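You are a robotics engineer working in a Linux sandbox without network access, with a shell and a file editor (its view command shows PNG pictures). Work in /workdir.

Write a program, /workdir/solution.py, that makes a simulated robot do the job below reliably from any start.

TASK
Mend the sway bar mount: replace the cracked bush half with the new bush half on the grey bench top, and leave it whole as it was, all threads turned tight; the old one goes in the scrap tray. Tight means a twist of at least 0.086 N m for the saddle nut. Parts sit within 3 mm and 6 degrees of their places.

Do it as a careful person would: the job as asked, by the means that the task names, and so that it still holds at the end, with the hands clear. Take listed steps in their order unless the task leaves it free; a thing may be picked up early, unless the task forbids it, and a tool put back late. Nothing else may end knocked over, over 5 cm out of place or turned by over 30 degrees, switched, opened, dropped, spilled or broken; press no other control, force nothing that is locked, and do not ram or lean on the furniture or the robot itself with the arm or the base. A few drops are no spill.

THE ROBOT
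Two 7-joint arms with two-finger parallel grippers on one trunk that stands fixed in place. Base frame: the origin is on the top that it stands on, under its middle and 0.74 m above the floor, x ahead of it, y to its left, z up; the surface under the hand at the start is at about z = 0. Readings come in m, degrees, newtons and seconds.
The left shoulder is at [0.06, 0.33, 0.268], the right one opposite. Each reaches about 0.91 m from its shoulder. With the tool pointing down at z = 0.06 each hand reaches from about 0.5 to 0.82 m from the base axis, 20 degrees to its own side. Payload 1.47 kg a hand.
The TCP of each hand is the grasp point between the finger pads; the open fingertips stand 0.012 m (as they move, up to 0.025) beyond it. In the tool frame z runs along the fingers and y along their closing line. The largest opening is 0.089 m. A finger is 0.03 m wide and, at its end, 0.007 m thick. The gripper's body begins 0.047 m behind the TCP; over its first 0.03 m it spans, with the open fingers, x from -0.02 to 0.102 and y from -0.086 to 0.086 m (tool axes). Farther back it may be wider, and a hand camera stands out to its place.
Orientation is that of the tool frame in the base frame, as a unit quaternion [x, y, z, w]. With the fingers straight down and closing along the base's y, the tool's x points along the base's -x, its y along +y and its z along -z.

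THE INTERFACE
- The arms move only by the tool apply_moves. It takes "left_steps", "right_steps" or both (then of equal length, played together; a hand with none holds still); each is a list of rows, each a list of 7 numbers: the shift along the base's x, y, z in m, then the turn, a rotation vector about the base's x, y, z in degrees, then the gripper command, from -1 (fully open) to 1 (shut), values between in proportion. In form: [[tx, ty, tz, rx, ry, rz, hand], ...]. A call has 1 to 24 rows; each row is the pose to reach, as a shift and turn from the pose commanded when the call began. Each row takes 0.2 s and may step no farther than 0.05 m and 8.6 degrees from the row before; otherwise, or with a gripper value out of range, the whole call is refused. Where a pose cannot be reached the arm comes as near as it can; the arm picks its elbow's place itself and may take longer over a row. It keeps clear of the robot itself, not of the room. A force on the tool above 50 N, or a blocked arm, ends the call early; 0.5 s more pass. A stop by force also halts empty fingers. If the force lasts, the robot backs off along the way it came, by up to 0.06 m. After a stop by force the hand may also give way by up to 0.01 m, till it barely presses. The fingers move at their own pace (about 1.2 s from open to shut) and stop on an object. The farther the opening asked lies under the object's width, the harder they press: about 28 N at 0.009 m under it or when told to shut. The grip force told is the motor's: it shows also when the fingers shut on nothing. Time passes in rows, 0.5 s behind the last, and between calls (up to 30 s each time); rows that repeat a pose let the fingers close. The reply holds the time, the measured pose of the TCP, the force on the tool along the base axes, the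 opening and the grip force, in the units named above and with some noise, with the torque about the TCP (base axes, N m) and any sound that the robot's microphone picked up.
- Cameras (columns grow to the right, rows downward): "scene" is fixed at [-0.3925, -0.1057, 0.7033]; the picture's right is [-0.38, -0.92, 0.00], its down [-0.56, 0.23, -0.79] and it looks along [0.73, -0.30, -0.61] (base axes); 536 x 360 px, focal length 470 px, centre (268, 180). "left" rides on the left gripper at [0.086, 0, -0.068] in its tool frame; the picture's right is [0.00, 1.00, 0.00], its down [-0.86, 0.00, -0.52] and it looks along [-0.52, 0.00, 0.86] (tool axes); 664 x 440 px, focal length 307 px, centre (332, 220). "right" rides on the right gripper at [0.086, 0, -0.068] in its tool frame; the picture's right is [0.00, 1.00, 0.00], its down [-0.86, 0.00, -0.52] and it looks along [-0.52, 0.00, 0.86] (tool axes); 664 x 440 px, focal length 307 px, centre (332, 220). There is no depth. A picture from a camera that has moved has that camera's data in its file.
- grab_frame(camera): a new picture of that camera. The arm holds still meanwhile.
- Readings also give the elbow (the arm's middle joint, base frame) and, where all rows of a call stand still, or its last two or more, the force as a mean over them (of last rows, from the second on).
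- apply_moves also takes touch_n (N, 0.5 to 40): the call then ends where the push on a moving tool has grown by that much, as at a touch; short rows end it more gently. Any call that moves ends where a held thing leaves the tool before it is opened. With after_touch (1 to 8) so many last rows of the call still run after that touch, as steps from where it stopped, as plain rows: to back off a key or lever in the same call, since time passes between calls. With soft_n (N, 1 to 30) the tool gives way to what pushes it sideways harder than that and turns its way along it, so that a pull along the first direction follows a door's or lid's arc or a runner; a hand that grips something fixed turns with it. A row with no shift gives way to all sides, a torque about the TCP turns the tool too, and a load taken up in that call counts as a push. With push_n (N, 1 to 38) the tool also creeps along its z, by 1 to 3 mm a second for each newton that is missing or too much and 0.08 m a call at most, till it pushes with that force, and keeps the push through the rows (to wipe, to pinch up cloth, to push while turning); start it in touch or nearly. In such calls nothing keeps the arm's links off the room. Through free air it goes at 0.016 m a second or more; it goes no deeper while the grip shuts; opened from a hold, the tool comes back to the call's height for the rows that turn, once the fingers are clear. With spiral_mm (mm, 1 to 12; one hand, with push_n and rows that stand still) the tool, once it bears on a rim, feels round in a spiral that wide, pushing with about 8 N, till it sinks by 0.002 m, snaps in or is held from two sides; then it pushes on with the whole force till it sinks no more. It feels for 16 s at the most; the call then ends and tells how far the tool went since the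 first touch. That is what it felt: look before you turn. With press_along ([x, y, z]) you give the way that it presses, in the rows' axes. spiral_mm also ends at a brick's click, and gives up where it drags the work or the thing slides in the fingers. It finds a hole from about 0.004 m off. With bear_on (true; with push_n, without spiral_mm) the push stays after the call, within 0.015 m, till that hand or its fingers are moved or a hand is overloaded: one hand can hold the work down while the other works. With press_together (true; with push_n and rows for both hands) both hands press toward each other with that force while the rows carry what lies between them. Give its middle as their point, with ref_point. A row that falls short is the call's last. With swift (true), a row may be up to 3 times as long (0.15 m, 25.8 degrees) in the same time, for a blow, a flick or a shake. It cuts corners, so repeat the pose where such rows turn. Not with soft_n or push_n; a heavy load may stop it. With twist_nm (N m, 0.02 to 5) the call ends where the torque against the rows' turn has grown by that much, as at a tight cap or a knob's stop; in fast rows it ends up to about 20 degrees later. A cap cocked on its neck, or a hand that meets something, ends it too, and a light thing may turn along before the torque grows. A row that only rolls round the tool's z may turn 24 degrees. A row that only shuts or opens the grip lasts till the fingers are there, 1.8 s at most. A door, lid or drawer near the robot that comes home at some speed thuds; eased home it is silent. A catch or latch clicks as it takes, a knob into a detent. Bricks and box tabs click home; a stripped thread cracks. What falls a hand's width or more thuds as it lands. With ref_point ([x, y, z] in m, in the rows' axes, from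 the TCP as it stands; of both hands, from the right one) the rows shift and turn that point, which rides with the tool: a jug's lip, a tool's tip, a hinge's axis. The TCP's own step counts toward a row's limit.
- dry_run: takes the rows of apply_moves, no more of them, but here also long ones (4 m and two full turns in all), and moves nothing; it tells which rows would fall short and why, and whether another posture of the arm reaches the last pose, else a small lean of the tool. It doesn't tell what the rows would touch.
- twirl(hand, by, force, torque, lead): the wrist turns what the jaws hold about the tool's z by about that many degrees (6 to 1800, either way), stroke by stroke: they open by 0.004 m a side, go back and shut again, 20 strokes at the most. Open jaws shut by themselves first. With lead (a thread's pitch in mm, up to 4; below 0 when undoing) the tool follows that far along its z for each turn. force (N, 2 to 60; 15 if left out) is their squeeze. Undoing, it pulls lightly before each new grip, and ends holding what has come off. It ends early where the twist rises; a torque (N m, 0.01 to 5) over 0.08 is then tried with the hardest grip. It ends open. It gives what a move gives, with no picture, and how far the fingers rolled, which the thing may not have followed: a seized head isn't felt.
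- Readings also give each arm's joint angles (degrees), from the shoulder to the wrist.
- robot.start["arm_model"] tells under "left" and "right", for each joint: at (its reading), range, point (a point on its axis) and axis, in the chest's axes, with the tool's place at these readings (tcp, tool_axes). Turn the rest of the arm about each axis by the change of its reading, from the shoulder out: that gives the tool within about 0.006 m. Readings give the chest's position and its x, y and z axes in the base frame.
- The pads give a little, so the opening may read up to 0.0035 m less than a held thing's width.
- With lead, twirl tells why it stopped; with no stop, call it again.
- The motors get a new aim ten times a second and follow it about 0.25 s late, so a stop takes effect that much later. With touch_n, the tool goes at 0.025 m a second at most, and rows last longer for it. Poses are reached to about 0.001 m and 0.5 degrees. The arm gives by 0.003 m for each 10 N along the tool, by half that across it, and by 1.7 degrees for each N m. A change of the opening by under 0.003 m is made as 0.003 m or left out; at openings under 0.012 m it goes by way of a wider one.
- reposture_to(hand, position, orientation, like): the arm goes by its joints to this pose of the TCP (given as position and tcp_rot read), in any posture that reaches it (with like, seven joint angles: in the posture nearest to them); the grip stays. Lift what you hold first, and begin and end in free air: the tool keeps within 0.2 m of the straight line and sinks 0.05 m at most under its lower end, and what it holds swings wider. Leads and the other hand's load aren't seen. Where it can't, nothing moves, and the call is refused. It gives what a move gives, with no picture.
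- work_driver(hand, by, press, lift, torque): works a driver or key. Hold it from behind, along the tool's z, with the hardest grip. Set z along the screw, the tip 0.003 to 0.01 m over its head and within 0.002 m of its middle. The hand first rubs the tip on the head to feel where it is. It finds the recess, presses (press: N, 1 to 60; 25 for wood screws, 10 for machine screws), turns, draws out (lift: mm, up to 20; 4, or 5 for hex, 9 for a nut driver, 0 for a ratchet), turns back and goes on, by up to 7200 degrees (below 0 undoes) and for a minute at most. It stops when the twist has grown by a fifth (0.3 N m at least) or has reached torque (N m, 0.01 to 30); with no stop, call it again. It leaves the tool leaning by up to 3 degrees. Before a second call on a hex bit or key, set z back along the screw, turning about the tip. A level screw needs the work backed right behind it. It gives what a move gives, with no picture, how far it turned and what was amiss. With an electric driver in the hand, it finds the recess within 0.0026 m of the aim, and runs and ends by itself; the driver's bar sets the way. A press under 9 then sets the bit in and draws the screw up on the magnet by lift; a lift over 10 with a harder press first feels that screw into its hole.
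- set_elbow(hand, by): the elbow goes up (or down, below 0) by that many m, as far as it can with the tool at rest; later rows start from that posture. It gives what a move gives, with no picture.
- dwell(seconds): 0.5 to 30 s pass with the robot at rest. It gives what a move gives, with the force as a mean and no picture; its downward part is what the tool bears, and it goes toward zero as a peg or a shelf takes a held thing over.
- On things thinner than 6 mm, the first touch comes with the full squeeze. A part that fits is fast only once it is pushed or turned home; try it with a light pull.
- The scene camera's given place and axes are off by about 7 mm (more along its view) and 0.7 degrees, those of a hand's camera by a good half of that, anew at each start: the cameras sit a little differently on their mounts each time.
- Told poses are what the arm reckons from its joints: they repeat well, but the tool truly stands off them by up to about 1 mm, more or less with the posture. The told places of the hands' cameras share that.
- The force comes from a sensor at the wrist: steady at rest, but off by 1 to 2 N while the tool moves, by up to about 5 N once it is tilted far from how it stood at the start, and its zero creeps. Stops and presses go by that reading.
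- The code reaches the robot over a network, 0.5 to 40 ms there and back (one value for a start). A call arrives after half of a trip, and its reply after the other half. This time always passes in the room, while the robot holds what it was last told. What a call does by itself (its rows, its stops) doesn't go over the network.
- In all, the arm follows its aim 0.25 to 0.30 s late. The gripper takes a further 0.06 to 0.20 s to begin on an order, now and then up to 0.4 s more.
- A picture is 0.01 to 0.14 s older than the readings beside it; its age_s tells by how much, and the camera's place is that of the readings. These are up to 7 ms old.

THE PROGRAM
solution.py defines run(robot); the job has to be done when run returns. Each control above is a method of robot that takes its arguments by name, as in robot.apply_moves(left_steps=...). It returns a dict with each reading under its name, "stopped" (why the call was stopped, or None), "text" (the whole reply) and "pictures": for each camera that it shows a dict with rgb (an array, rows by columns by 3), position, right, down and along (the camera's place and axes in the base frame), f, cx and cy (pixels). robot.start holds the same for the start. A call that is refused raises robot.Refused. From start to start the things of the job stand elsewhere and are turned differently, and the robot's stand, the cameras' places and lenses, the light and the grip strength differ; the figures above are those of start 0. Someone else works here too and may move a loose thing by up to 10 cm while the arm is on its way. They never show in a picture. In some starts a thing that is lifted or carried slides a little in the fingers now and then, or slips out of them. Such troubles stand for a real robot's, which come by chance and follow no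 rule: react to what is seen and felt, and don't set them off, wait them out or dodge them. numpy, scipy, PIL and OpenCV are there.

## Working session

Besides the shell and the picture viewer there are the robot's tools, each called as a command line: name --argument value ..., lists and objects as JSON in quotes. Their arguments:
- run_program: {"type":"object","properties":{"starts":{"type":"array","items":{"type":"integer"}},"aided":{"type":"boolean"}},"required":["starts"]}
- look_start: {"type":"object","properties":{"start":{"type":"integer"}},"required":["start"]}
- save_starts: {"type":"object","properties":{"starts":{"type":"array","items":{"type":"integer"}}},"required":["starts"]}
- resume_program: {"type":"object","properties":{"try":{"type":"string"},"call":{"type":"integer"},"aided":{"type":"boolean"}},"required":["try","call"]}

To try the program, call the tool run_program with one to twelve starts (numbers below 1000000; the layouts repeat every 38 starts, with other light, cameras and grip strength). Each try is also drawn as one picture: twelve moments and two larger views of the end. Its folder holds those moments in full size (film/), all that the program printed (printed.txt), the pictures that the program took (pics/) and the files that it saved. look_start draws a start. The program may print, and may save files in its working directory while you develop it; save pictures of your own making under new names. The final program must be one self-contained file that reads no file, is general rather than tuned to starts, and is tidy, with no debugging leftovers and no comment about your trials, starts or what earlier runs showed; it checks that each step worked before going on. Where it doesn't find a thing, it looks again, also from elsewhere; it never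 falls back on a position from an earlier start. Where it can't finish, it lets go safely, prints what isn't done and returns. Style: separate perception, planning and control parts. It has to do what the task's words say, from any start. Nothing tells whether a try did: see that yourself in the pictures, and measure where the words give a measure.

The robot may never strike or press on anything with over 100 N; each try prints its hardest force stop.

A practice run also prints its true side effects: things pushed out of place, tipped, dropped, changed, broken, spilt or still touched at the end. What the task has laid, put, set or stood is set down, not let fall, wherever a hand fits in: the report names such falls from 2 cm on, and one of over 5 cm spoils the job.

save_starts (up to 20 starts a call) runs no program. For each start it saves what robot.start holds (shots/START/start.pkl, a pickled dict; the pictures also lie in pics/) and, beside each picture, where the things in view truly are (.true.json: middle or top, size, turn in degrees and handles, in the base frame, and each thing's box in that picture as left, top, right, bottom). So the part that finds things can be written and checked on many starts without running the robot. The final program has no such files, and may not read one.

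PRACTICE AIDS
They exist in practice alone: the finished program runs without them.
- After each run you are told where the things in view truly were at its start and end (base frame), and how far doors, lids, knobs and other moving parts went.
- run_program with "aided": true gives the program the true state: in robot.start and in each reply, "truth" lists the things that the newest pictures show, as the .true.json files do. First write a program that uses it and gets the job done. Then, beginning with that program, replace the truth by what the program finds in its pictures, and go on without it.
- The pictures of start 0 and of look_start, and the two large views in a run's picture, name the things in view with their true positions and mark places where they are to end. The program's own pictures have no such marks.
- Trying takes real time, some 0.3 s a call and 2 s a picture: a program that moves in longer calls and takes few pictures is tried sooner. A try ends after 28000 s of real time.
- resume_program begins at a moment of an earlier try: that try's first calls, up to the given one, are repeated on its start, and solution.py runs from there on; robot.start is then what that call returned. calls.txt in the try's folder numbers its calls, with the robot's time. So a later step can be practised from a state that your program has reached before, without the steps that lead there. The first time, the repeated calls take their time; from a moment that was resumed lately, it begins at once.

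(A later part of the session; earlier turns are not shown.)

```bash
cd /workdir && cat src/a_base.py src/b_solids.py src/c_parts.py
```

```text
import itertools
import math
from contextlib import suppress
from functools import partial
from typing import NamedTuple

import cv2
import numpy as np
from scipy import ndimage
from scipy.optimize import least_squares
from scipy.spatial import ConvexHull
from scipy.spatial.transform import Rotation as Rot

UP = np.array([0.0, 0.0, 1.0])
FULL_OPENING = 0.0889


class Mishap(Exception):
    """A step went wrong in a way that a new try may mend."""


class Trouble(Exception):
    """The job cannot go on."""


def wrap(angle, period=360.0):
    return (angle + period / 2) % period - period / 2


def heading(yaw):
    return np.array([math.cos(math.radians(yaw)), math.sin(math.radians(yaw)), 0.0])


def bearing(vector):
    return math.degrees(math.atan2(vector[1], vector[0]))


def at_height(point, z):
    return np.array([point[0], point[1], z])


def turned(axis, angle):
    return Rot.from_euler(axis, angle, degrees=True).as_matrix()


def pose_of(position, frame=None):
    pose = np.eye(4)
    pose[:3, 3] = position
    if frame is not None:
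        pose[:3, :3] = frame
    return pose


def placed(pose, points):
    return np.asarray(points) @ pose[:3, :3].T + pose[:3, 3]


def turn_between(first, second):
    """The rotation vector, in degrees, that takes one pose's or frame's axes to another's."""
    return Rot.from_matrix(second[:3, :3] @ first[:3, :3].T).as_rotvec(degrees=True)


def nudged(pose, step):
    """A pose shifted by step[:3] and turned about its own origin by step[3:] (radians)."""
    return pose_of(pose[:3, 3] + step[:3], Rot.from_rotvec(step[3:]).as_matrix() @ pose[:3, :3])


def pointing_down(yaw):
    """The tool frame with the fingers down and the camera toward this yaw."""
    x = heading(yaw)
    return np.column_stack([x, np.cross(-UP, x), -UP])


def tip_reach(opening):
    """How far the fingertips stand beyond the TCP."""
    return float(np.interp(opening, [0.0, 0.017, 0.032, 0.044, 0.052, 0.07, FULL_OPENING],
                           [0.0250, 0.0255, 0.0249, 0.0238, 0.0227, 0.0186, 0.0125]))


# ---------------------------------------------------------------------------- solids

COLOURS = [None, 'red', 'brown', 'brass', 'yellow', 'dark']


def cross2(a, b):
    return a[..., 0] * b[..., 1] - a[..., 1] * b[..., 0]


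def spread(length, spacing):
    """Shares of a length, about one spacing apart."""
    count = max(1, round(length / spacing))
    return (np.arange(count) + 0.5) / count


def arc(radius, first, last, count, centre=(0.0, 0.0)):
    angles = np.radians(np.linspace(first, last, count))
    return list(np.column_stack([np.cos(angles), np.sin(angles)]) * radius + centre)


def circle(radius, centre=(0.0, 0.0), count=20):
    return arc(radius, 0, 360, count + 1, centre)[:-1]


def hexagon(across_flats, first=0.0, centre=(0.0, 0.0)):
    return arc(across_flats / math.sqrt(3), first, first + 300, 6, centre)


def mirrored(half):
    """A whole outline from its half with positive first coordinates."""
    return list(half) + [(-a, b) for a, b in reversed(half) if abs(a) > 1e-9]


def rectangle(half_x, half_y):
    return mirrored([(half_x, -half_y), (half_x, half_y)])


class Prism:
    """An outline drawn out along one axis. Holes are outlines that show on its two ends."""

    def __init__(self, outline, axis, span, colour=None, holes=()):
        outline = np.array(outline, float)
        anticlockwise = cross2(outline, np.roll(outline, -1, 0)).sum() > 0
        self.outline = outline if anticlockwise else outline[::-1]
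        self.sides = np.roll(self.outline, -1, 0) - self.outline
        self.axis, self.order = axis, {'x': [1, 2, 0], 'y': [0, 2, 1], 'z': [0, 1, 2]}[axis]
        self.span = sorted(span)
        self.colour = colour
        self.holes = [np.array(hole) for hole in holes]
        self.box = np.column_stack([[outline.min(0), outline.max(0)], self.span])

    def scaled(self, factors):
        factors = factors[self.order]
        return Prism(self.outline * factors[:2], self.axis, np.multiply(self.span, factors[2]), self.colour)

    def lift(self, flat, along):
        flat, along = np.atleast_2d(flat), np.atleast_1d(along)
        points = np.empty((max(len(flat), len(along)), 3))
        points[:, self.order[:2]] = flat
        points[:, self.order[2]] = along
        return points

    def corners(self):
        return np.vstack([self.lift(self.outline, end) for end in self.span])

    def meets(self, starts, ends):
        """Which of these straight pieces lie partly inside."""
        start = starts[:, self.order]
        run = (ends - starts)[:, self.order] + [1.3e-9, 1.7e-9, 1.1e-9]
        shares = (self.box[:, None] - start) / run
        first = np.maximum(shares.min(0).max(1), 0)
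        last = np.minimum(shares.max(0).min(1), 1)
        hit = last > first
        if hit.any():
            run = run[hit, None, :2]
            offset = self.outline - start[hit, None, :2]
            slant = cross2(run, self.sides) + 1e-30
            on_side, on_run = cross2(offset, run) / slant, cross2(offset, self.sides) / slant
            ahead = (on_side >= 0) & (on_side < 1) & (on_run > first[hit, None] - 1e-7)
            hit[hit] = (ahead & (on_run < last[hit, None])).any(1) | (ahead.sum(1) % 2 == 1)
        return hit

    def side_normals(self):
        return self.sides[:, ::-1] * [1, -1] / np.linalg.norm(self.sides, axis=1)[:, None]

    def edges(self, spacing):
        """Points on the edges, with the edge's direction and the normals of its two faces."""
        normals = self.side_normals()
        low, high = self.span
        runs = []
        for k, corner in enumerate(self.outline):
            along = low + (high - low) * spread(high - low, spacing)
            runs.append((self.lift(corner, along), self.lift((0, 0), 1),
                         self.lift(normals[k - 1], 0), self.lift(normals[k], 0)))
        for ring in [self.outline] + self.holes:
            for k, (corner, side) in enumerate(zip(ring, np.roll(ring, -1, 0) - ring)):
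                length = np.linalg.norm(side)
                flat = corner + np.outer(spread(length, spacing), side)
                for end, outward in ((low, -1), (high, 1)):
                    cap = self.lift((0, 0), outward)
                    wall = self.lift(normals[k], 0) if ring is self.outline else cap
                    runs.append((self.lift(flat, end), self.lift(side / length, 0), cap, wall))
        return np.concatenate([np.stack(np.broadcast_arrays(*run), 1) for run in runs])

    def faces(self, spacing):
        """Points on the faces, with their normals."""
        low, high = self.span
        along = low + (high - low) * spread(high - low, spacing)
        runs = []
        for corner, side, normal in zip(self.outline, self.sides, self.side_normals()):
            for share in spread(np.linalg.norm(side), spacing):
                runs.append((self.lift(corner + share * side, along), self.lift(normal, 0)))
        size = self.box[1] - self.box[0]
        grid = np.array([(a, b) for a in spread(size[0], spacing) for b in spread(size[1], spacing)])
        grid = self.box[0, :2] + grid * size[:2]
        middle = self.lift(grid, (low + high) / 2)
        grid = grid[self.meets(middle, middle)]
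        for hole in self.holes:
            centre = hole.mean(0)
            grid = grid[np.linalg.norm(grid - centre, axis=1) > np.linalg.norm(hole[0] - centre)]
        if len(grid):
            runs += [(self.lift(grid, end), self.lift((0, 0), way)) for end, way in ((low, -1), (high, 1))]
        return np.concatenate([np.stack(np.broadcast_arrays(*run), 1) for run in runs])


class Hull:
    """The convex cover of some points."""

    def __init__(self, points):
        hull = ConvexHull(points)
        self.corners = points[hull.vertices]
        self.planes = np.unique(hull.equations.round(5), axis=0)
        self.radius = np.linalg.norm(self.corners, axis=1).max()
        self.middle = (points.min(0) + points.max(0)) / 2
        self.pieces = [self]


class Shape(Hull):
    """A rigid thing made of prisms, with sample points on its edges and faces."""

    def __init__(self, prisms, spacing):
        super().__init__(np.vstack([prism.corners() for prism in prisms]))
        self.prisms = prisms
        self.pieces = [Hull(prism.corners()) for prism in prisms]
        edges = np.concatenate([prism.edges(spacing) for prism in prisms])
        point, first, second = edges[:, 0], edges[:, 2], edges[:, 3]
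        covered = [self.holds(point + 4e-4 * out - 1e-4 * back) for out, back in
                   ((first, second), (second, first), (first + second, 0 * first))]
        self.edges = edges[~(covered[0] | covered[1] | covered[2])]
        likeness = (self.edges[:, 2] * self.edges[:, 3]).sum(1)
        self.sharp = (likeness < 0.9) | (likeness > 0.9999)
        faces = [prism.faces(1.6 * spacing) for prism in prisms]
        colours = np.repeat([COLOURS.index(prism.colour) for prism in prisms], [len(f) for f in faces])
        faces = np.concatenate(faces)
        outside = ~self.holds(faces[:, 0] + 4e-4 * faces[:, 1])
        self.faces, self.colours = faces[outside], colours[outside]

    def meets(self, starts, ends):
        return np.any([prism.meets(starts, ends) for prism in self.prisms], axis=0)

    def holds(self, points):
        return self.meets(points, points)

    def squashed(self, axis, factor):
        return Shape([prism.scaled(1 + (factor - 1) * np.abs(axis)) for prism in self.prisms], 0.003)

    def resting(self, position, frame):
        """Its pose when it lies, so turned, with its middle over this point of a level surface."""
        return pose_of(position - at_height(frame @ self.middle, (self.corners @ frame[2]).min()), frame)


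class Assembly(Shape):
    """Several shapes, each with its pose, taken as one."""

    def __init__(self, members):
        Hull.__init__(self, np.vstack([placed(pose, shape.corners) for shape, pose in members]))
        self.members = [(shape, np.linalg.inv(pose)) for shape, pose in members]
        self.edges = np.concatenate([self.carried(shape.edges, pose) for shape, pose in members])
        self.faces = np.concatenate([self.carried(shape.faces, pose) for shape, pose in members])
        self.sharp = np.concatenate([shape.sharp for shape, _ in members])
        self.colours = np.concatenate([shape.colours for shape, _ in members])

    @staticmethod
    def carried(samples, pose):
        samples = samples @ pose[:3, :3].T
        samples[:, 0] += pose[:3, 3]
        return samples

    def meets(self, starts, ends):
        return np.any([shape.meets(placed(back, starts), placed(back, ends)) for shape, back in self.members], axis=0)
# ---------------------------------------------------------------------------- the things of the job

STUD_X = 0.066
STUD_TOP = 0.063
SPLIT_Z = 0.0487
PITCH = 0.0015
NUT_FLATS = 0.017
TRAY_FLOOR = 0.004
POST_RADIUS = 0.065


def bush_half(colour):
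    """The origin is on the bore's axis, which is y; the bore opens upward."""
    def profile(width, top):
        return mirrored([(width - 0.0068, -0.0287), (width, -0.0219), (width, top), (0.0196, top)]
                        + arc(0.0196, -15, -90, 6))
    flanges = [Prism(profile(0.0324, 0), 'y', (side * 0.0169, side * 0.0219), colour) for side in (-1, 1)]
    return Shape([Prism(profile(0.0291, -0.0002), 'y', (-0.0169, 0.0169), colour)] + flanges, 0.003)


def bar_stub():
    collars = [Prism(hexagon(0.0457), 'y', (side * 0.0239, side * 0.0305)) for side in (-1, 1)]
    return Shape([Prism(circle(0.0188, count=24), 'y', (-0.0619, 0.0619), 'dark', [circle(0.0151)])] + collars, 0.003)


def saddle_clamp():
    hump = mirrored([(0.0246, 0.0339), (0.0346, 0.0239), (0.0346, 0), (0.0297, 0), (0.0297, 0.022), (0.0227, 0.0291)])
    ears = [Prism(np.add(rectangle(0.0236, 0.016), (side * 0.0582, 0)), 'z', (0, 0.0046), 'brass',
                  [circle(0.0061, (side * STUD_X, 0), 16)]) for side in (-1, 1)]
    return Shape([Prism(hump, 'y', (-0.016, 0.016), 'brass')] + ears, 0.003)


def saddle_nut():
    """The origin is under the flange; two flats face along x."""
    bore = [circle(0.0052, count=16)]
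    return Shape([Prism(circle(0.0105), 'z', (0, 0.002), None, bore),
                  Prism(hexagon(NUT_FLATS, 30), 'z', (0.002, 0.0125), None, bore)], 0.0015)


def mount_stand():
    """The bolted plate with its seat and studs; x runs through the studs and y along the bar."""
    block = mirrored([(0.084, 0.005), (0.084, 0.0486), (0.03, 0.0486), (0.03, 0.027), (0.023, 0.02)])
    prisms = [Prism(rectangle(0.1113, 0.0338), 'z', (0, 0.005), 'dark'), Prism(block, 'y', (-0.0158, 0.0158), 'dark')]
    for side in (-1, 1):
        prisms.append(Prism(circle(0.0045, (side * STUD_X, 0), 16), 'z', (0.0486, STUD_TOP), 'brass'))
        for bolt in ((side * 0.1001, -0.0203), (side * 0.1001, 0.0203)):
            prisms.append(Prism(circle(0.0073, bolt, 16), 'z', (0.005, 0.006)))
            prisms.append(Prism(hexagon(0.01, 30, bolt), 'z', (0.006, 0.0124)))
    stand = Shape(prisms, 0.004)
    towers = [np.add(rectangle(0.027, 0.0243), (side * 0.057, 0.0243)) for side in (-1, 1)]
    stand.pieces[1:2] = [Hull(Prism(part, 'y', (-0.0158, 0.0158)).corners()) for part in towers + [rectangle(0.03, 0.02)]]
    return stand


def scrap_tray():
    """It is seen by its outer outline alone, but is hollow to the hand."""
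    def rounded(half_x, half_y, radius=0.012):
        return mirrored(arc(radius, -90, 0, 4, (half_x - radius, radius - half_y))
                        + arc(radius, 0, 90, 4, (half_x - radius, half_y - radius)))
    tray = Shape([Prism(rounded(0.075, 0.06), 'z', (0.0285, 0.03), 'yellow'),
                  Prism(rounded(0.07, 0.055), 'z', (0, 0.0285), 'yellow')], 0.005)
    tray.prisms = [Prism(rectangle(0.065, 0.05), 'z', (0, TRAY_FLOOR - 0.001))]
    for side in (-1, 1):
        tray.prisms.append(Prism(np.add(rectangle(0.002, 0.05), (side * 0.068, 0)), 'z', (0, 0.03)))
        tray.prisms.append(Prism(np.add(rectangle(0.065, 0.002), (0, side * 0.053)), 'z', (0, 0.03)))
    tray.pieces = [Hull(prism.corners()) for prism in tray.prisms]
    return tray


def leaflet():
    """A wedge whose printed face looks along -y, with the print's grid and its boldest drawings."""
    def patch(x, y, half_x, half_y):
        return np.array(rectangle(half_x, half_y)) + (x, y)
    grid = [patch(x, y, 0.05, 0.066) for x, y in ((-0.15, 0.073), (-0.05, 0.205), (0.05, 0.073), (0.15, 0.205))]
    drawings = [(-0.05, 0.2, 'red'), (0.152, 0.207, 'red'), (-0.158, 0.203, 'dark'), (0.152, 0.062, 'brass')]
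    face = Shape([Prism(patch(0, 0.151, 0.21, 0.151), 'z', (-0.002, 0), None, grid)], 0.012)
    marks = Shape([Prism(patch(x, y, 0.02, 0.008), 'z', (0, 0.0005), colour) for x, y, colour in drawings], 0.003)
    back = Shape([Prism([(-0.09, 0), (0.0965, 0), (0.06, 0.26)], 'x', (-0.21, 0.21))], 0.05)
    for unseen in (marks, back):
        unseen.edges, unseen.sharp = unseen.edges[:0], unseen.sharp[:0]
    lean = pose_of((0, -0.0965, 0.002), turned('x', 60))
    return Assembly([(face, lean), (marks, lean), (back, np.eye(4))])


def finger_shape(opening):
    """A little more than the two fingers fill, in the tool's frame."""
    tip, inner = tip_reach(opening) + 0.001, opening / 2 - 0.0005
    profile = [(inner, tip), (inner + 0.009, tip), (inner + 0.014, tip - 0.031), (inner + 0.03, tip - 0.051),
               (0.076, -0.055), (0.076, -0.07), (inner, -0.07)]
    return Shape([Prism([(side * y, z) for y, z in profile], 'x', (-0.016, 0.016)) for side in (-1, 1)], 0.05)


class Grip(NamedTuple):
    """A way to hold a part, in its own frame."""
    axis: tuple              # the closing line
    width: float
    depth: float             # how far beyond the grip's centre the fingertips go
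    tilts: tuple = (0, 180)  # how far from upright the part may lie
    rise: float = 0.0        # how far the grip's centre is over the part's middle
    lean: float = 0.0        # the hand's lean, either way, at which it holds best


class Kind(NamedTuple):
    shape: Shape
    colour: str
    twins: list       # turns after which it looks the same
    rests: list       # the ways in which it can lie on the bench
    grips: list       # the preferred one first
    squash: float = 1.0  # the share of its width that is left if it gives in a grip
    spin: tuple = (0, 0, 0)  # the axis about which it may turn in its seat


X, Y, Z = np.eye(3)
UPRIGHT, OVERTURNED = np.eye(3), turned('y', 180)
HALF_TURNS = [UPRIGHT, turned('z', 180)]
HALF_RESTS = [UPRIGHT, OVERTURNED, turned('x', 90), turned('y', 90)]
ALONG_BORE, ACROSS_BORE = Grip(Y, 0.0438, 0.012), Grip(X, 0.0582, 0.008)
BY_THE_RIMS = Grip(X, 0.0582, -0.006, (0, 8))  # shallow, to keep the fingers above the seat's walls
BY_THE_COLLARS = Grip(Y, 0.061, -0.0185, lean=30)  # over a corner, where they stand out farthest from the tube
RED_HALF = bush_half('red')
NUT = Kind(saddle_nut(), None, [turned('z', 60 * k) for k in range(6)],
           [UPRIGHT, OVERTURNED, turned('y', 101), turned('y', 95) @ turned('z', 30)],
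           [Grip(heading(60 * k), NUT_FLATS, 0.0028, (0, 45)) for k in range(3)]
           + [Grip(heading(30 * k), 0.021, 0.006, (45, 180), -0.005) for k in range(6)], spin=Z)
KINDS = {
    'stand': Kind(mount_stand(), 'dark', HALF_TURNS, [UPRIGHT], []),
    'tray': Kind(scrap_tray(), 'yellow', HALF_TURNS, [UPRIGHT], []),
    'leaflet': Kind(leaflet(), 'red', [UPRIGHT], [UPRIGHT], []),
    'cracked half': Kind(bush_half('brown'), 'brown', HALF_TURNS, HALF_RESTS, [ALONG_BORE, ACROSS_BORE], 0.7),
    'new half': Kind(RED_HALF, 'red', HALF_TURNS, HALF_RESTS, [BY_THE_RIMS, ACROSS_BORE, ALONG_BORE], 0.7),
    'upper half': Kind(RED_HALF, 'red', HALF_TURNS, HALF_RESTS, [ACROSS_BORE, ALONG_BORE], 0.7),
    'bar': Kind(bar_stub(), 'dark', [flip @ turned('y', 60 * k) for flip in HALF_TURNS for k in range(6)],
                [UPRIGHT], [BY_THE_COLLARS], spin=Y),
    'clamp': Kind(saddle_clamp(), 'brass', HALF_TURNS, [UPRIGHT, turned('x', 90), OVERTURNED],
                  [Grip(X, 0.0692, 0.0068, (0, 45)), Grip(Y, 0.032, 0.0068), Grip(X, 0.0692, 0.0068, (45, 135), 0.008),
                   Grip(Z, 0.0048, 0.0068, (45, 135), 0.0145)]),
    'first nut': NUT,
    'second nut': NUT,
}
SEATS = {
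    'stand': np.eye(4),
    'cracked half': pose_of((0, 0, SPLIT_Z)),
    'new half': pose_of((0, 0, SPLIT_Z)),
    'bar': pose_of((0, 0, 0.0481)),
    'upper half': pose_of((0, 0, SPLIT_Z), OVERTURNED),
    'clamp': pose_of((0, 0, 0.049)),
    'first nut': pose_of((-STUD_X, 0, 0.0537)),
    'second nut': pose_of((STUD_X, 0, 0.0537)),
}
NUTS = ['first nut', 'second nut']
FITTED = [name for name in SEATS if name != 'new half']
WHOLE_MOUNT = Kind(Assembly([(KINDS[name].shape, SEATS[name]) for name in FITTED]), 'brass', HALF_TURNS, [UPRIGHT], [])
POST = Shape([Prism(circle(POST_RADIUS, count=12), 'z', (0, 0.03)), Prism(circle(0.048, count=12), 'z', (0.03, 0.12))], 0.05)


def tilt_of(pose):
    return math.degrees(math.acos(np.clip(pose[2, 2], -1, 1)))


def nearest_twin(kind, pose, like):
    """Of the poses in which the thing looks the same, the one turned most like another."""
    twin = max(kind.twins, key=lambda turn: np.trace(like[:3, :3].T @ pose[:3, :3] @ turn))
    return pose @ pose_of((0, 0, 0), twin)


def misfit(kind, pose, goal):
    """How far a thing is from a goal pose, in m and in degrees."""
    pose = nearest_twin(kind, pose, goal)
    shift = placed(pose, kind.shape.middle) - placed(goal, kind.shape.middle)
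    turn, spin = turn_between(goal, pose), goal[:3, :3] @ kind.spin
    return np.linalg.norm(shift), np.linalg.norm(turn - spin * (spin @ turn))
```

```bash
cd /workdir && cat src/d_vision.py src/e_fit.py
```

```text
# ---------------------------------------------------------------------------- perception: pictures

BINS = 8


def unit(vectors):
    return vectors / (np.linalg.norm(vectors, axis=-1, keepdims=True) + 1e-12)


def ramp(values, low, high):
    return np.clip((values - low) / (high - low), 0, 1)


def colour_maps(rgb):
    """How much each pixel looks like each of COLOURS, with the bench taken as grey."""
    logs = np.log(cv2.GaussianBlur(rgb.astype(np.float32), (0, 0), 1.0) + 6)
    light = logs.mean(2)
    warm, yellow = logs[..., 0] - logs[..., 1], logs[..., 1] - logs[..., 2]
    plain = (light > np.percentile(light, 40)) & (np.abs(warm) < 0.35) & (np.abs(yellow) < 0.35)
    if plain.any():
        warm, yellow = warm - np.median(warm[plain]), yellow - np.median(yellow[plain])
        light = light - np.median(light[plain])
    golden = ramp(yellow, 0.2, 0.4) * ramp(yellow - warm, 0.0, 0.15)
    red = ramp(warm, 0.33, 0.5) * ramp(warm - yellow, 0.05, 0.25)
    maps = {None: 0 * light, 'red': red, 'brass': golden, 'yellow': golden * ramp(yellow, 0.5, 0.8),
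            'brown': ramp(warm, 0.04, 0.12) * (1 - red) * (1 - golden),
            'dark': ramp(-light, 0.3, 0.6) * (1 - red) * (1 - golden)}
    return np.stack([maps[colour] for colour in COLOURS]).astype(np.float32)


class Picture:
    """A picture with its camera's place, its edges and its colours."""

    def __init__(self, shot, camera_error=None, blockers=()):
        self.rgb = np.ascontiguousarray(shot['rgb'], np.uint8)
        axes = np.column_stack([shot['right'], shot['down'], shot['along']])
        self.told = pose_of(shot['position'], Rot.from_matrix(axes).as_matrix())
        self.pose = self.told if camera_error is None else self.told @ camera_error
        self.focal = float(shot['f'])
        self.centre = np.array([shot['cx'], shot['cy']]) - 0.5
        self.size = np.array(self.rgb.shape[1::-1])
        self.blockers = list(blockers)
        self.colours = colour_maps(self.rgb)
        shade = cv2.GaussianBlur(np.sqrt(self.rgb.astype(np.float32) + 8), (0, 0), 0.8)
        self.slopes = [cv2.Sobel(shade, cv2.CV_32F, *way, scale=0.125) for way in ((1, 0), (0, 1))]
        self.grain = max(0.02, float(np.median(np.hypot(*self.slopes).mean(2))))
        self.gaps = self.edge_distances()

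    @property
    def eye(self):
        return self.pose[:3, 3]

    def edge_distances(self):
        """For each direction of an edge, how far each pixel is from such an edge."""
        sx, sy = self.slopes
        xx, xy, yy = (sx * sx).mean(2), (sx * sy).mean(2), (sy * sy).mean(2)
        angle = 0.5 * np.arctan2(2 * xy, xx - yy)
        strength = 1000 * np.sqrt(xx + yy)
        low = 1000 * max(0.06, 2.2 * self.grain)
        self.edges = cv2.Canny((strength * np.cos(angle)).astype(np.int16),
                               (strength * np.sin(angle)).astype(np.int16), low, 2 * low, L2gradient=True) > 0
        way = angle / np.pi * BINS
        return np.stack([cv2.distanceTransform((~self.edges | (np.abs(wrap(way - k, BINS)) > 1.1)).astype(np.uint8),
                                               cv2.DIST_L2, 3) for k in range(BINS)])

    def project(self, points):
        local = (points - self.eye) @ self.pose[:3, :3]
        return self.centre + self.focal * local[..., :2] / np.maximum(local[..., 2:], 1e-3)

    def on_level(self, pixels, z):
        """Where the rays through these pixels meet a level plane."""
        flat = (np.asarray(pixels) - self.centre) / self.focal
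        rays = np.concatenate([flat, np.ones_like(flat[..., :1])], -1) @ self.pose[:3, :3].T
        return self.eye + rays * (z - self.eye[2]) / np.minimum(rays[..., 2:], -1e-3)

    def read(self, layers, layer, pixels):
        column, row = np.moveaxis(np.clip(pixels + 0.5, 0, self.size - 1).astype(int), -1, 0)
        return layers[layer, row, column]

    def shows(self, points, bodies=()):
        """Which points are in the picture and behind none of these (shape, pose) pairs or the fingers."""
        pixels = self.project(points)
        seen = ((pixels > 2) & (pixels < self.size - 3)).all(1)
        for shape, pose in list(bodies) + self.blockers:
            back = np.linalg.inv(pose)
            starts, eye = placed(back, points[seen]), placed(back, self.eye)
            share = np.clip((starts * (starts - eye)).sum(1) / ((starts - eye) ** 2).sum(1), 0, 1)
            near = np.linalg.norm(starts + share[:, None] * (eye - starts), axis=1) < shape.radius
            if near.any():
                seen[np.flatnonzero(seen)[near]] = ~shape.meets(starts[near], eye)
        return seen

    def outline(self, shape, pose, others=()):
        """The points of a shape's edges that should show, and the edges' directions."""
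        points = placed(pose, shape.edges[:, 0])
        way, first, second = np.moveaxis(shape.edges[:, 1:] @ pose[:3, :3].T, 1, 0)
        sight = unit(self.eye - points)
        fronts = ((first * sight).sum(1) > 0).astype(int) + ((second * sight).sum(1) > 0)
        keep = ((fronts == 1) | (fronts == 2) & shape.sharp) & (np.abs((way * sight).sum(1)) < 0.95)
        lifted = points + 8e-4 * sight + 1.5e-4 * (first + second)
        keep[keep] = self.shows(lifted[keep], [(shape, pose), *others])
        return points[keep], way[keep]

    def surface(self, shape, pose, others=()):
        """The points of a shape's coloured faces that should show, and their colours."""
        points, normals = placed(pose, shape.faces[:, 0]), shape.faces[:, 1] @ pose[:3, :3].T
        keep = ((normals * unit(self.eye - points)).sum(1) > 0.25) & (shape.colours > 0)
        keep[keep] = self.shows((points + 4e-4 * normals)[keep], [(shape, pose), *others])
        return points[keep], shape.colours[keep]

    def across(self, points, ways):
        """The pixels of edge points and the picture's directions across those edges."""
        pixels = self.project(points)
        return pixels, unit(self.project(points + 1e-4 * ways) - pixels)[..., ::-1] * [1, -1]

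    def edge_gaps(self, pixels, normals):
        bins = np.round(np.arctan2(normals[..., 1], normals[..., 0]) / np.pi * BINS).astype(int) % BINS
        return self.read(self.gaps, bins, pixels)

    def match(self, points, ways, reach):
        """Looks across each edge point for the picture's edge, up to reach pixels away.

        Gives how far off it is, how that changes with the point's place, and how sure it is.
        """
        pixels, normals = self.across(points, ways)
        steps = np.arange(-math.ceil(reach) - 1, math.ceil(reach) + 1.1, 0.5)
        track = (pixels[:, None] + steps[:, None] * normals[:, None]).astype(np.float32)
        slope = 0
        for aside in (-1, 0, 1):
            line = track + (aside * normals[:, None, ::-1] * [1, -1]).astype(np.float32)
            for k in (0, 1):
                taken = cv2.remap(self.slopes[k], line, None, cv2.INTER_CUBIC, borderMode=cv2.BORDER_REPLICATE)
                slope = slope + taken * normals[:, k, None, None] / 3
        strength = np.sqrt((slope ** 2).mean(2))
        before, here, after = strength[:, :-2], strength[:, 1:-1], strength[:, 2:]
        sure = (here >= before) * (here > after) * ramp(here, 1.5 * self.grain, 0.2 + 2 * self.grain)
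        best = np.arange(len(points)), (sure * (1 + 0.3 * here) * np.exp(-(steps[1:-1] / reach) ** 2)).argmax(1)
        bend = np.minimum(before[best] - 2 * here[best] + after[best], -1e-6)
        offsets = steps[1:-1][best[1]] + np.clip(0.25 * (before[best] - after[best]) / bend, -0.25, 0.25)
        depths = (points - self.eye) @ self.pose[:3, 2]
        inward = -(normals * (pixels - self.centre)).sum(1) / self.focal
        pulls = np.column_stack([normals, inward]) @ self.pose[:3, :3].T * (self.focal / depths)[:, None]
        return offsets, pulls, sure[best] / (1 + (2.5 * offsets / reach) ** 2) ** 2
# ---------------------------------------------------------------------------- perception: poses

SURE = 0.55  # the least score of a true sighting
CLEAR = 0.7  # the share of a thing's edges that show when there is no doubt about its pose
LYING = np.array([0.01, 0.01, 2e-4, 0.002, 0.002, 0.2])  # how far a pose may shift and turn in a fit
ROLLING = np.array([0.01, 0.01, 2e-4, 0.002, 0.1, 0.2])
LOOSE = np.array([0.01, 0.01, 0.01, 0.2, 0.2, 0.2])


class Sighting(NamedTuple):
    pose: np.ndarray
    edges: float           # the share of its edges that show where they should
    colour: float          # the share of its faces that have their colour
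    count: int             # how many edge points were in view
    firmness: np.ndarray   # how well shifts and turns are fixed: the inverse of their covariance

    @property
    def score(self):
        return (self.edges + 0.5 * self.colour) / 1.5 * min(1.0, self.count / 60)


NOTHING = Sighting(np.eye(4), 0.0, 0.0, 0, np.zeros((6, 6)))


def best_of(sightings):
    return max(sightings, key=lambda sighting: sighting.score, default=NOTHING)


def best_possible(shape, sightings, others):
    """The best of the sightings that put the thing neither inside another nor in the bench."""
    def is_possible(seen):
        points = placed(seen.pose, shape.faces[:, 0] - 0.002 * shape.faces[:, 1])
        inside = [other.holds(placed(np.linalg.inv(pose), points)) for other, pose in others]
        return np.any(inside + [points[:, 2] < -0.001], axis=0).mean() < 0.04
    return best_of(filter(is_possible, sightings))


def difference(first, second):
    """The shift and turn (radians) from one pose to another, as nudged takes them."""
    return np.concatenate([second[:3, 3] - first[:3, 3], np.radians(turn_between(first, second))])


def agreement(shape, pose, pictures, others, shifts, tolerance, most=200):
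    """For each shift of the pose: how well edges and colours agree, and how many edge points show."""
    edges, colours = [], []
    for picture in pictures:
        points, ways = picture.outline(shape, pose, others)
        if len(points) < 5:
            continue
        skip = 1 + len(points) // most
        pixels = max(1.3, tolerance * picture.focal / np.linalg.norm(points.mean(0) - picture.eye))
        normals = picture.across(points[::skip], ways[::skip])[1]
        gaps = picture.edge_gaps(picture.project(points[::skip] + shifts[:, None]), normals)
        edges.append((np.exp(-0.5 * (gaps / pixels) ** 2).sum(1) * skip, gaps.shape[1] * skip))
        points, layers = picture.surface(shape, pose, others)
        skip = 1 + len(points) // most
        hits = picture.read(picture.colours, layers[::skip], picture.project(points[::skip] + shifts[:, None]))
        colours.append((hits.sum(1) * skip, hits.shape[1] * skip))
    count, coloured = (sum(n for _, n in pairs) for pairs in (edges, colours))
    edge = sum((hit for hit, _ in edges), np.zeros(len(shifts))) / max(count, 1)
    return edge, sum(hit for hit, _ in colours) / coloured if coloured else edge, count


def refine(shape, pose, pictures, others, slack, axes=UPRIGHT, reach=6.0):
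    """Draws a pose onto the pictures' edges. Slack is how far it may shift and turn along the given axes."""
    both = np.kron(np.eye(2), axes)
    first, prior = pose, both @ np.diag(slack ** -2.0) @ both.T
    for pixels in np.geomspace(reach, 2.0, 4):
        outlines = [(picture, *picture.outline(shape, pose, others)) for picture in pictures]
        start = pose
        for _ in range(5):
            firmness, drive = np.zeros((6, 6)), -prior @ difference(first, pose)
            since = pose @ np.linalg.inv(start)
            for picture, points, ways in outlines:
                if len(points):
                    points = placed(since, points)
                    offsets, pulls, weights = picture.match(points, ways @ since[:3, :3].T, pixels)
                    rows = np.hstack([pulls, np.cross(points - pose[:3, 3], pulls)])
                    firmness += rows.T @ (rows * weights[:, None]) * 0.5
                    drive += rows.T @ (weights * offsets) * 0.5
            step = np.linalg.solve(firmness + prior, drive)
            pose = nudged(pose, step)
            if np.linalg.norm(step[:3]) + shape.radius * np.linalg.norm(step[3:]) < 1e-4:
                break
    edges, colour, count = agreement(shape, pose, pictures, others, np.zeros((1, 3)), 0.0, 1000)
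    return Sighting(pose, edges[0], colour[0], count, firmness)


def lattice(extents, step, axes=UPRIGHT):
    """Shifts along the axes, up to these extents either way."""
    runs = [np.arange(-round(extent / step), round(extent / step) + 1) * step for extent in extents]
    return np.stack(np.meshgrid(*runs), -1).reshape(-1, 3) @ axes.T


def rank(shape, guesses, pictures, others, shifts, step):
    """The guessed poses, each moved by its best shift, the best first."""
    ranked = []
    for guess in guesses:
        edges, colour, count = agreement(shape, guess, pictures, others, shifts, 0.7 * step)
        scores = (edges + 0.5 * colour) * min(1.0, count / 60)
        ranked.append((scores.max(), pose_of(guess[:3, 3] + shifts[scores.argmax()], guess[:3, :3])))
    return [pose for _, pose in sorted(ranked, key=lambda entry: -entry[0])]


def search(shape, guesses, pictures, others, shifts, step, slack, axes=UPRIGHT, tries=4):
    """The best sighting near any of the guessed poses."""
    ranked = rank(shape, guesses, pictures, others, shifts, step)
    scale = max(picture.focal / np.linalg.norm(ranked[0][:3, 3] - picture.eye) for picture in pictures)
    reach = float(np.clip(1.2 * step * scale, 3.0, 10.0))
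    return best_of(refine(shape, pose, pictures, others, slack, axes, reach) for pose in ranked[:tries])


def swung(shape, pose, axis, angles):
    """The pose turned about the thing's middle by each of these angles."""
    middle = placed(pose, shape.middle)
    turns = [Rot.from_rotvec(np.radians(angle) * axis).as_matrix() for angle in angles]
    return [pose_of(middle + turn @ (pose[:3, 3] - middle), turn @ pose[:3, :3]) for turn in turns]


def search_step(shape):
    return float(np.clip(shape.radius / 14, 0.0012, 0.006))


def find_near(kind, guess, pictures, others, slack=LYING, extent=0.006):
    """The thing where it is expected, give or take a little."""
    step = search_step(kind.shape)
    angles = range(-30, 30, 10) if kind is NUT else (0, -5, 5)
    guesses = swung(kind.shape, guess, UP, angles)
    axes = turned('z', bearing(guess[:, 0]))
    return search(kind.shape, guesses, pictures, others, lattice((extent, extent, 0), step), step, slack, axes, 2)


def find_in_space(shape, guess, pictures, others):
    """The thing about where it is expected, with its height and lean, from views of two sides."""
    step = search_step(shape)
    return search(shape, [guess], pictures, others, lattice([2.5 * step] * 3, step), step, LOOSE)


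def find_askew(shape, guesses, pictures, others):
    """The thing near one of these poses, however it leans there, from views of two sides."""
    for angle, spacing, count in ((30, 3.0, 4), (15, 2.0, 2), (7, 1.0, 2)):
        step = spacing * search_step(shape)
        turns = lattice([angle] * 3, angle)
        guesses = [swung(shape, guess, unit(turn), [np.linalg.norm(turn)])[0] for guess in guesses for turn in turns]
        guesses = rank(shape, guesses, pictures, others, lattice([count * step] * 3, step), step)[:4]
    return search(shape, guesses, pictures, others, np.zeros((1, 3)), step, LOOSE)


def find_on_stud(seat, pictures, others):
    """A nut at any height on its stud."""
    guesses = swung(NUT.shape, seat, UP, range(-30, 30, 10))
    shifts = lattice((0.001, 0.001, 0.005), 0.001) + 0.004 * UP
    slack = np.array([6e-4, 6e-4, 0.004, 0.002, 0.002, 0.2])
    rough = search(NUT.shape, guesses, pictures, others, shifts, 0.001, slack, tries=2).pose
    centred = pose_of(at_height(seat[:3, 3], rough[2, 3]), rough[:3, :3])
    return refine(NUT.shape, centred, pictures, others, slack, reach=4.0)


def find_held(shape, guess, picture, others):
    """The thing between the fingers, where it may have slid and swivelled.

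    One picture does not tell a small thing's depth and tilt, so those are left as they are thought to be.
    """
    axes, step = picture.tool[:3, :3], search_step(shape)
    firm = search(shape, [guess], [picture], others, lattice((0.003, 0, 0), step, axes), step,
                  np.array([0.002, 5e-4, 2e-4, 0.01, 0.01, 0.02]), axes)
    if shape.radius < 0.02:
        angles, extents, slack = (0, -15, 15, -30, 30), (0.012, 0, 0), [0.003, 5e-4, 2e-4, 0.01, 0.01, 0.02]
    else:
        angles, extents, slack = range(-35, 36, 5), (0.012, 0, 0.012), [0.006, 5e-4, 0.004, 0.02, 0.2, 0.02]
    slid = search(shape, swung(shape, guess, axes[:, 1], angles), [picture], others, lattice(extents, step, axes),
                  step, np.array(slack), axes, 3)
    return slid if slid.score > firm.score + (0.12 if shape.radius < 0.02 else 0.06) else firm


def covered(picture, bodies):
    """The pixels that these bodies or the fingers may fill."""
    mask = np.zeros(picture.rgb.shape[:2], np.uint8)
    outlines = [(shape.corners, pose) for shape, pose in bodies]
    outlines += [(prism.corners(), pose) for shape, pose in picture.blockers for prism in shape.prisms]
    for corners, pose in outlines:
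        points = placed(pose, corners)
        ahead = (points - picture.eye) @ picture.pose[:3, 2] > 0.01
        if ahead.sum() > 2:
            cv2.fillConvexPoly(mask, cv2.convexHull(picture.project(points[ahead]).astype(np.int32)), 1)
    return cv2.dilate(mask, np.ones((5, 5), np.uint8)) > 0


def likely_places(kind, pictures, masks, centre, extent, count):
    """Places on the bench where the thing's colour, or for a grey thing edges, gather."""
    cell = 0.003
    grid = lattice((extent, extent, 0), cell) + at_height(centre, np.ptp(kind.shape.corners[:, 2]) * 0.6)
    side = round(math.sqrt(len(grid)))
    total, views = np.zeros(len(grid)), np.zeros(len(grid))
    for picture in pictures:
        if kind.colour:
            evidence = picture.colours[COLOURS.index(kind.colour)]
        else:
            plain = cv2.dilate(picture.colours[1:5].max(0), np.ones((5, 5), np.uint8)) < 0.7
            evidence = cv2.dilate(picture.edges.astype(np.float32), np.ones((3, 3), np.uint8)) * plain
        pixels = picture.project(grid)
        seen = ((pixels > 0) & (pixels < picture.size - 1)).all(1)
        seen &= ~picture.read(covered(picture, masks)[None], 0, pixels)
        total += seen * picture.read(evidence[None], 0, pixels)
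        views += seen
    density = (total / np.maximum(views, 1)).reshape(side, side)
    width = min(kind.shape.radius, 0.06) / cell
    density = ndimage.gaussian_filter(density, 0.4 * width) - ndimage.gaussian_filter(density, 1.2 * width)
    peaks = np.flatnonzero((density == ndimage.maximum_filter(density, 5)) & (density > 0.03))
    return [at_height(grid[k], 0) for k in peaks[np.argsort(-density.flat[peaks])][:count]]


def find_lying(kind, pictures, others, places):
    """Sightings of the thing, turned any way, near each of these places on a level surface."""
    shape, step = kind.shape, 1.3 * search_step(kind.shape)
    shifts = lattice((0.4 * shape.radius + 0.004, 0.4 * shape.radius + 0.004, 0), step)
    sightings = []
    for place in places:
        near = [picture for picture in pictures if picture.shows(place[None] + 0.02 * UP)[0]]
        guesses = []
        for rest in kind.rests:
            period = 360 // sum(abs((rest @ twin @ rest.T)[2, 2] - 1) < 1e-3 for twin in kind.twins)
            guesses += [shape.resting(place, turned('z', yaw) @ rest) for yaw in range(0, period, 12)]
        if near:
            sightings.append(search(shape, guesses, near, others, shifts, step, LYING))
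    return sightings


def find_leaflet(pictures, mount, others):
    """The leaflet stands beyond the mount and faces it, roughly."""
    shape = KINDS['leaflet'].shape
    guesses = [mount @ pose_of((x, y, 0), turned('z', yaw))
               for x in (-0.24, -0.08, 0.08, 0.24) for y in (0.22, 0.38) for yaw in range(-32, 33, 4)]
    shifts = lattice((0.084, 0.084, 0), 0.012, mount[:3, :3])
    return search(shape, guesses, pictures, others, shifts, 0.012, LYING * [3, 3, 10, 3, 3, 1], tries=6)


def calibrate(views, mount, camera_error):
    """The mount's pose and the hand camera's error that best explain (picture, sighting) pairs."""
    spreads = np.array([0.02, 0.02, 1e-4, 0.002, 0.002, 0.2] + [0.004] * 3 + [0.008] * 3)
    wobble = np.diag(np.array([1.5e-4] * 3 + [0.0015] * 3) ** 2)
    roots = [np.linalg.cholesky(np.linalg.inv(np.linalg.inv(seen.firmness + np.eye(6)) + wobble)).T
             for _, seen in views]
    level = pose_of(at_height(mount[:3, 3], 0), turned('z', bearing(mount[:, 0])))

    def unpack(values):
        return nudged(level, values[:6] * spreads[:6]), nudged(np.eye(4), values[6:] * spreads[6:])

    def errors(values):
        pose, error = unpack(values)
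        return np.concatenate([values] + [
            root @ difference(seen.pose, picture.pose @ np.linalg.inv(picture.told @ error) @ pose)
            for (picture, seen), root in zip(views, roots)])

    first = np.concatenate([np.zeros(6), difference(np.eye(4), camera_error)]) / spreads
    return unpack(least_squares(errors, first, loss='soft_l1', f_scale=3.0).x)
```

```bash
cd /workdir && cat src/ee_scene.py
```

```text
# ---------------------------------------------------------------------------- perception: the scene

class Scene:
    """Where the things are, as last seen or put."""

    def __init__(self, posts):
        self.posts = posts
        self.poses = {}
        self.camera_error = np.eye(4)

    def bodies(self, *but):
        return [(KINDS[name].shape, pose) for name, pose in self.poses.items() if name not in but]

    def clutter(self, *but):
        return self.bodies(*but) + [(POST, pose_of(post)) for post in self.posts]

    def seat(self, name):
        return self.poses['stand'] @ SEATS[name]

    def middle(self, name):
        return placed(self.poses[name], KINDS[name].shape.middle)

    def is_over_tray(self, point):
        offset = placed(np.linalg.inv(self.poses['tray']), point)
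        return abs(offset[0]) < 0.065 and abs(offset[1]) < 0.05

    def lies_in_tray(self, name):
        """Whether a thing lies on the tray's floor, with no part of it over the rim."""
        corners = placed(np.linalg.inv(self.poses['tray']) @ self.poses[name], KINDS[name].shape.corners)
        return bool((np.abs(corners[:, :2]) < (0.073, 0.058)).all() and corners[:, 2].min() < TRAY_FLOOR + 0.003)

    def off_seat(self, name):
        """The shift (m) and turn (degrees) of a part from its seat, in the mount's axes."""
        kind, seat, axes = KINDS[name], self.seat(name), self.poses['stand'][:3, :3]
        pose = nearest_twin(kind, self.poses[name], seat)
        return (placed(pose, kind.shape.middle) - placed(seat, kind.shape.middle)) @ axes, turn_between(seat, pose) @ axes

    def is_seated(self, name):
        """A part may lie a little low, since the new half gives under the bar's weight."""
        shift, turn = self.off_seat(name)
        lean = np.linalg.norm(turn * (1 - np.array(KINDS[name].spin)))
        return bool(np.linalg.norm(shift[:2]) < 0.0018 and -0.0036 < shift[2] < 0.002 and lean < 4)

    def bar_lies_true(self):
        """The bar has room to slide and to roll in its seat, but should do neither."""
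        shift, turn = self.off_seat('bar')
        return bool(abs(shift[1]) < 0.0012 and abs(turn[1]) < 4)

    def is_in_mount(self, name):
        """Whether a part is at its place in the mount, however it is turned."""
        return name in SEATS and bool(np.linalg.norm(self.off_seat(name)[0]) < 0.012)

    def is_on_stud(self, name):
        return name in NUTS and bool(np.linalg.norm((self.poses[name] - self.seat(name))[:2, 3]) < 0.003)

    def set_mount(self, pose):
        self.poses.update({name: pose @ SEATS[name] for name in FITTED})

    def survey(self, pictures, centre, extent):
        """Looks for the mount and the things around it. Gives the names of those not found."""
        self.poses = {}
        places = likely_places(WHOLE_MOUNT, pictures, [], centre, extent, 5)
        mount = best_of(find_lying(WHOLE_MOUNT, pictures, [], places))
        note('mount', mount)
        if mount.score < SURE - 0.05:
            return ['mount']
        self.set_mount(nearest_twin(WHOLE_MOUNT, mount.pose, pose_of((0, 0, 0), turned('z', -90))))
        others = ['leaflet', 'tray', 'new half']
        for name in others:
            if name == 'leaflet':
                seen = find_leaflet(pictures, self.poses['stand'], self.bodies())
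            else:
                places = likely_places(KINDS[name], pictures, self.clutter(), centre, extent, 4)
                seen = best_of(find_lying(KINDS[name], pictures, self.bodies(), places))
            note(name, seen)
            if seen.score > SURE:
                self.poses[name] = seen.pose
        return [name for name in others if name not in self.poses]

    def calibrate(self, pictures):
        """Sets the mount's pose and the camera's error from close views of the whole mount."""
        others = self.bodies(*FITTED)
        mount, views = self.poses['stand'], []
        for index in 2 * list(range(len(pictures))):
            picture = pictures[index]
            picture.pose = picture.told @ self.camera_error
            seen = find_near(WHOLE_MOUNT, mount, [picture], others, LOOSE, 0.012)
            note('view', seen)
            views = [view for view in views if view[0] is not picture] + [(picture, seen)] * bool(seen.score > SURE)
            if views:
                mount, self.camera_error = calibrate(views, mount, self.camera_error)
        self.set_mount(mount)
        return len(views) >= 3

    def accept(self, name, seen, edges=0.58):
        """Takes a sighting for true if enough of its edges show."""
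        good = bool(seen.score > SURE and (seen.edges > edges or name == 'tray'))
        if good:
            self.poses[name] = nearest_twin(KINDS[name], seen.pose, self.poses[name])
        return good

    def check(self, name, pictures):
        """Fits a thing where it is thought to be. Tells whether it is there."""
        if self.is_in_mount(name):
            self.realign(pictures, name)
        others = self.bodies(name)
        if self.is_on_stud(name):
            seen = find_on_stud(self.seat(name), pictures, others)
        else:
            seen = find_near(KINDS[name], self.poses[name], pictures, others, ROLLING if name == 'bar' else LYING)
        note(name, seen)
        return self.accept(name, seen)

    def measure(self, name, pictures):
        """Fits a thing at its seat without taking its height and lean for granted. Tells whether it is there."""
        self.realign(pictures, name)
        shape, others = KINDS[name].shape, self.bodies(name)
        seen = find_in_space(shape, self.poses[name], pictures, others)
        if seen.edges < CLEAR:
            seen = best_of([seen, find_askew(shape, [self.poses[name]], pictures, others)])
        found = self.accept(name, seen)
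        note('measured', name, seen, 1000 * self.off_seat(name)[0], self.off_seat(name)[1])
        return found

    def search(self, name, pictures, extent):
        """Looks for a thing that is not where it was thought to be. Tells whether it is found."""
        kind, others, last = KINDS[name], self.bodies(name), self.poses[name]
        masks = self.clutter(name) if name == 'clamp' else self.clutter(name, 'tray')
        places = likely_places(kind, pictures, masks, self.middle(name), extent, 6)
        if name != 'tray':
            places = [place + TRAY_FLOOR * UP * self.is_over_tray(place) for place in places]
        found = find_lying(kind, pictures, others, places)
        if name in NUTS:
            found.append(find_on_stud(self.seat(name), pictures, others))
        elif name in SEATS:
            found.append(find_near(kind, self.seat(name), pictures, others, ROLLING))
        best = best_possible(kind.shape, found, others)
        if best.edges < CLEAR and name != 'tray' and len(pictures) > 2:
            guesses = [seen.pose for seen in sorted(found, key=lambda seen: -seen.score)[:3]] + [self.seat(name), last]
            found += [find_askew(kind.shape, [guess], pictures, others) for guess in guesses]
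            best = best_possible(kind.shape, found, others)
        note('found ' + name, best)
        return self.accept(name, best, 0.58 if len(pictures) > 2 else CLEAR)

    def realign(self, pictures, but):
        """Moves the mount, as it is known, to where these pictures show it: the arm's error is not alike everywhere."""
        stand = self.poses['stand']
        back, level = np.linalg.inv(stand), pose_of(at_height(stand[:3, 3], 0), turned('z', bearing(stand[:, 0])))
        names = [name for name in SEATS if name != but and self.is_seated(name)]
        whole = Assembly([(KINDS[name].shape, back @ self.poses[name]) for name in names])
        slack = np.array([1e-3, 1e-3, 2e-4, 0.002, 0.002, 0.005])
        seen = refine(whole, level, pictures, self.bodies(*names), slack, reach=4.0)
        note('stand', seen, 1000 * difference(stand, seen.pose))
        if seen.score > SURE - 0.1:
            self.poses.update({name: seen.pose @ back @ self.poses[name] for name in SEATS if self.is_in_mount(name)})
```

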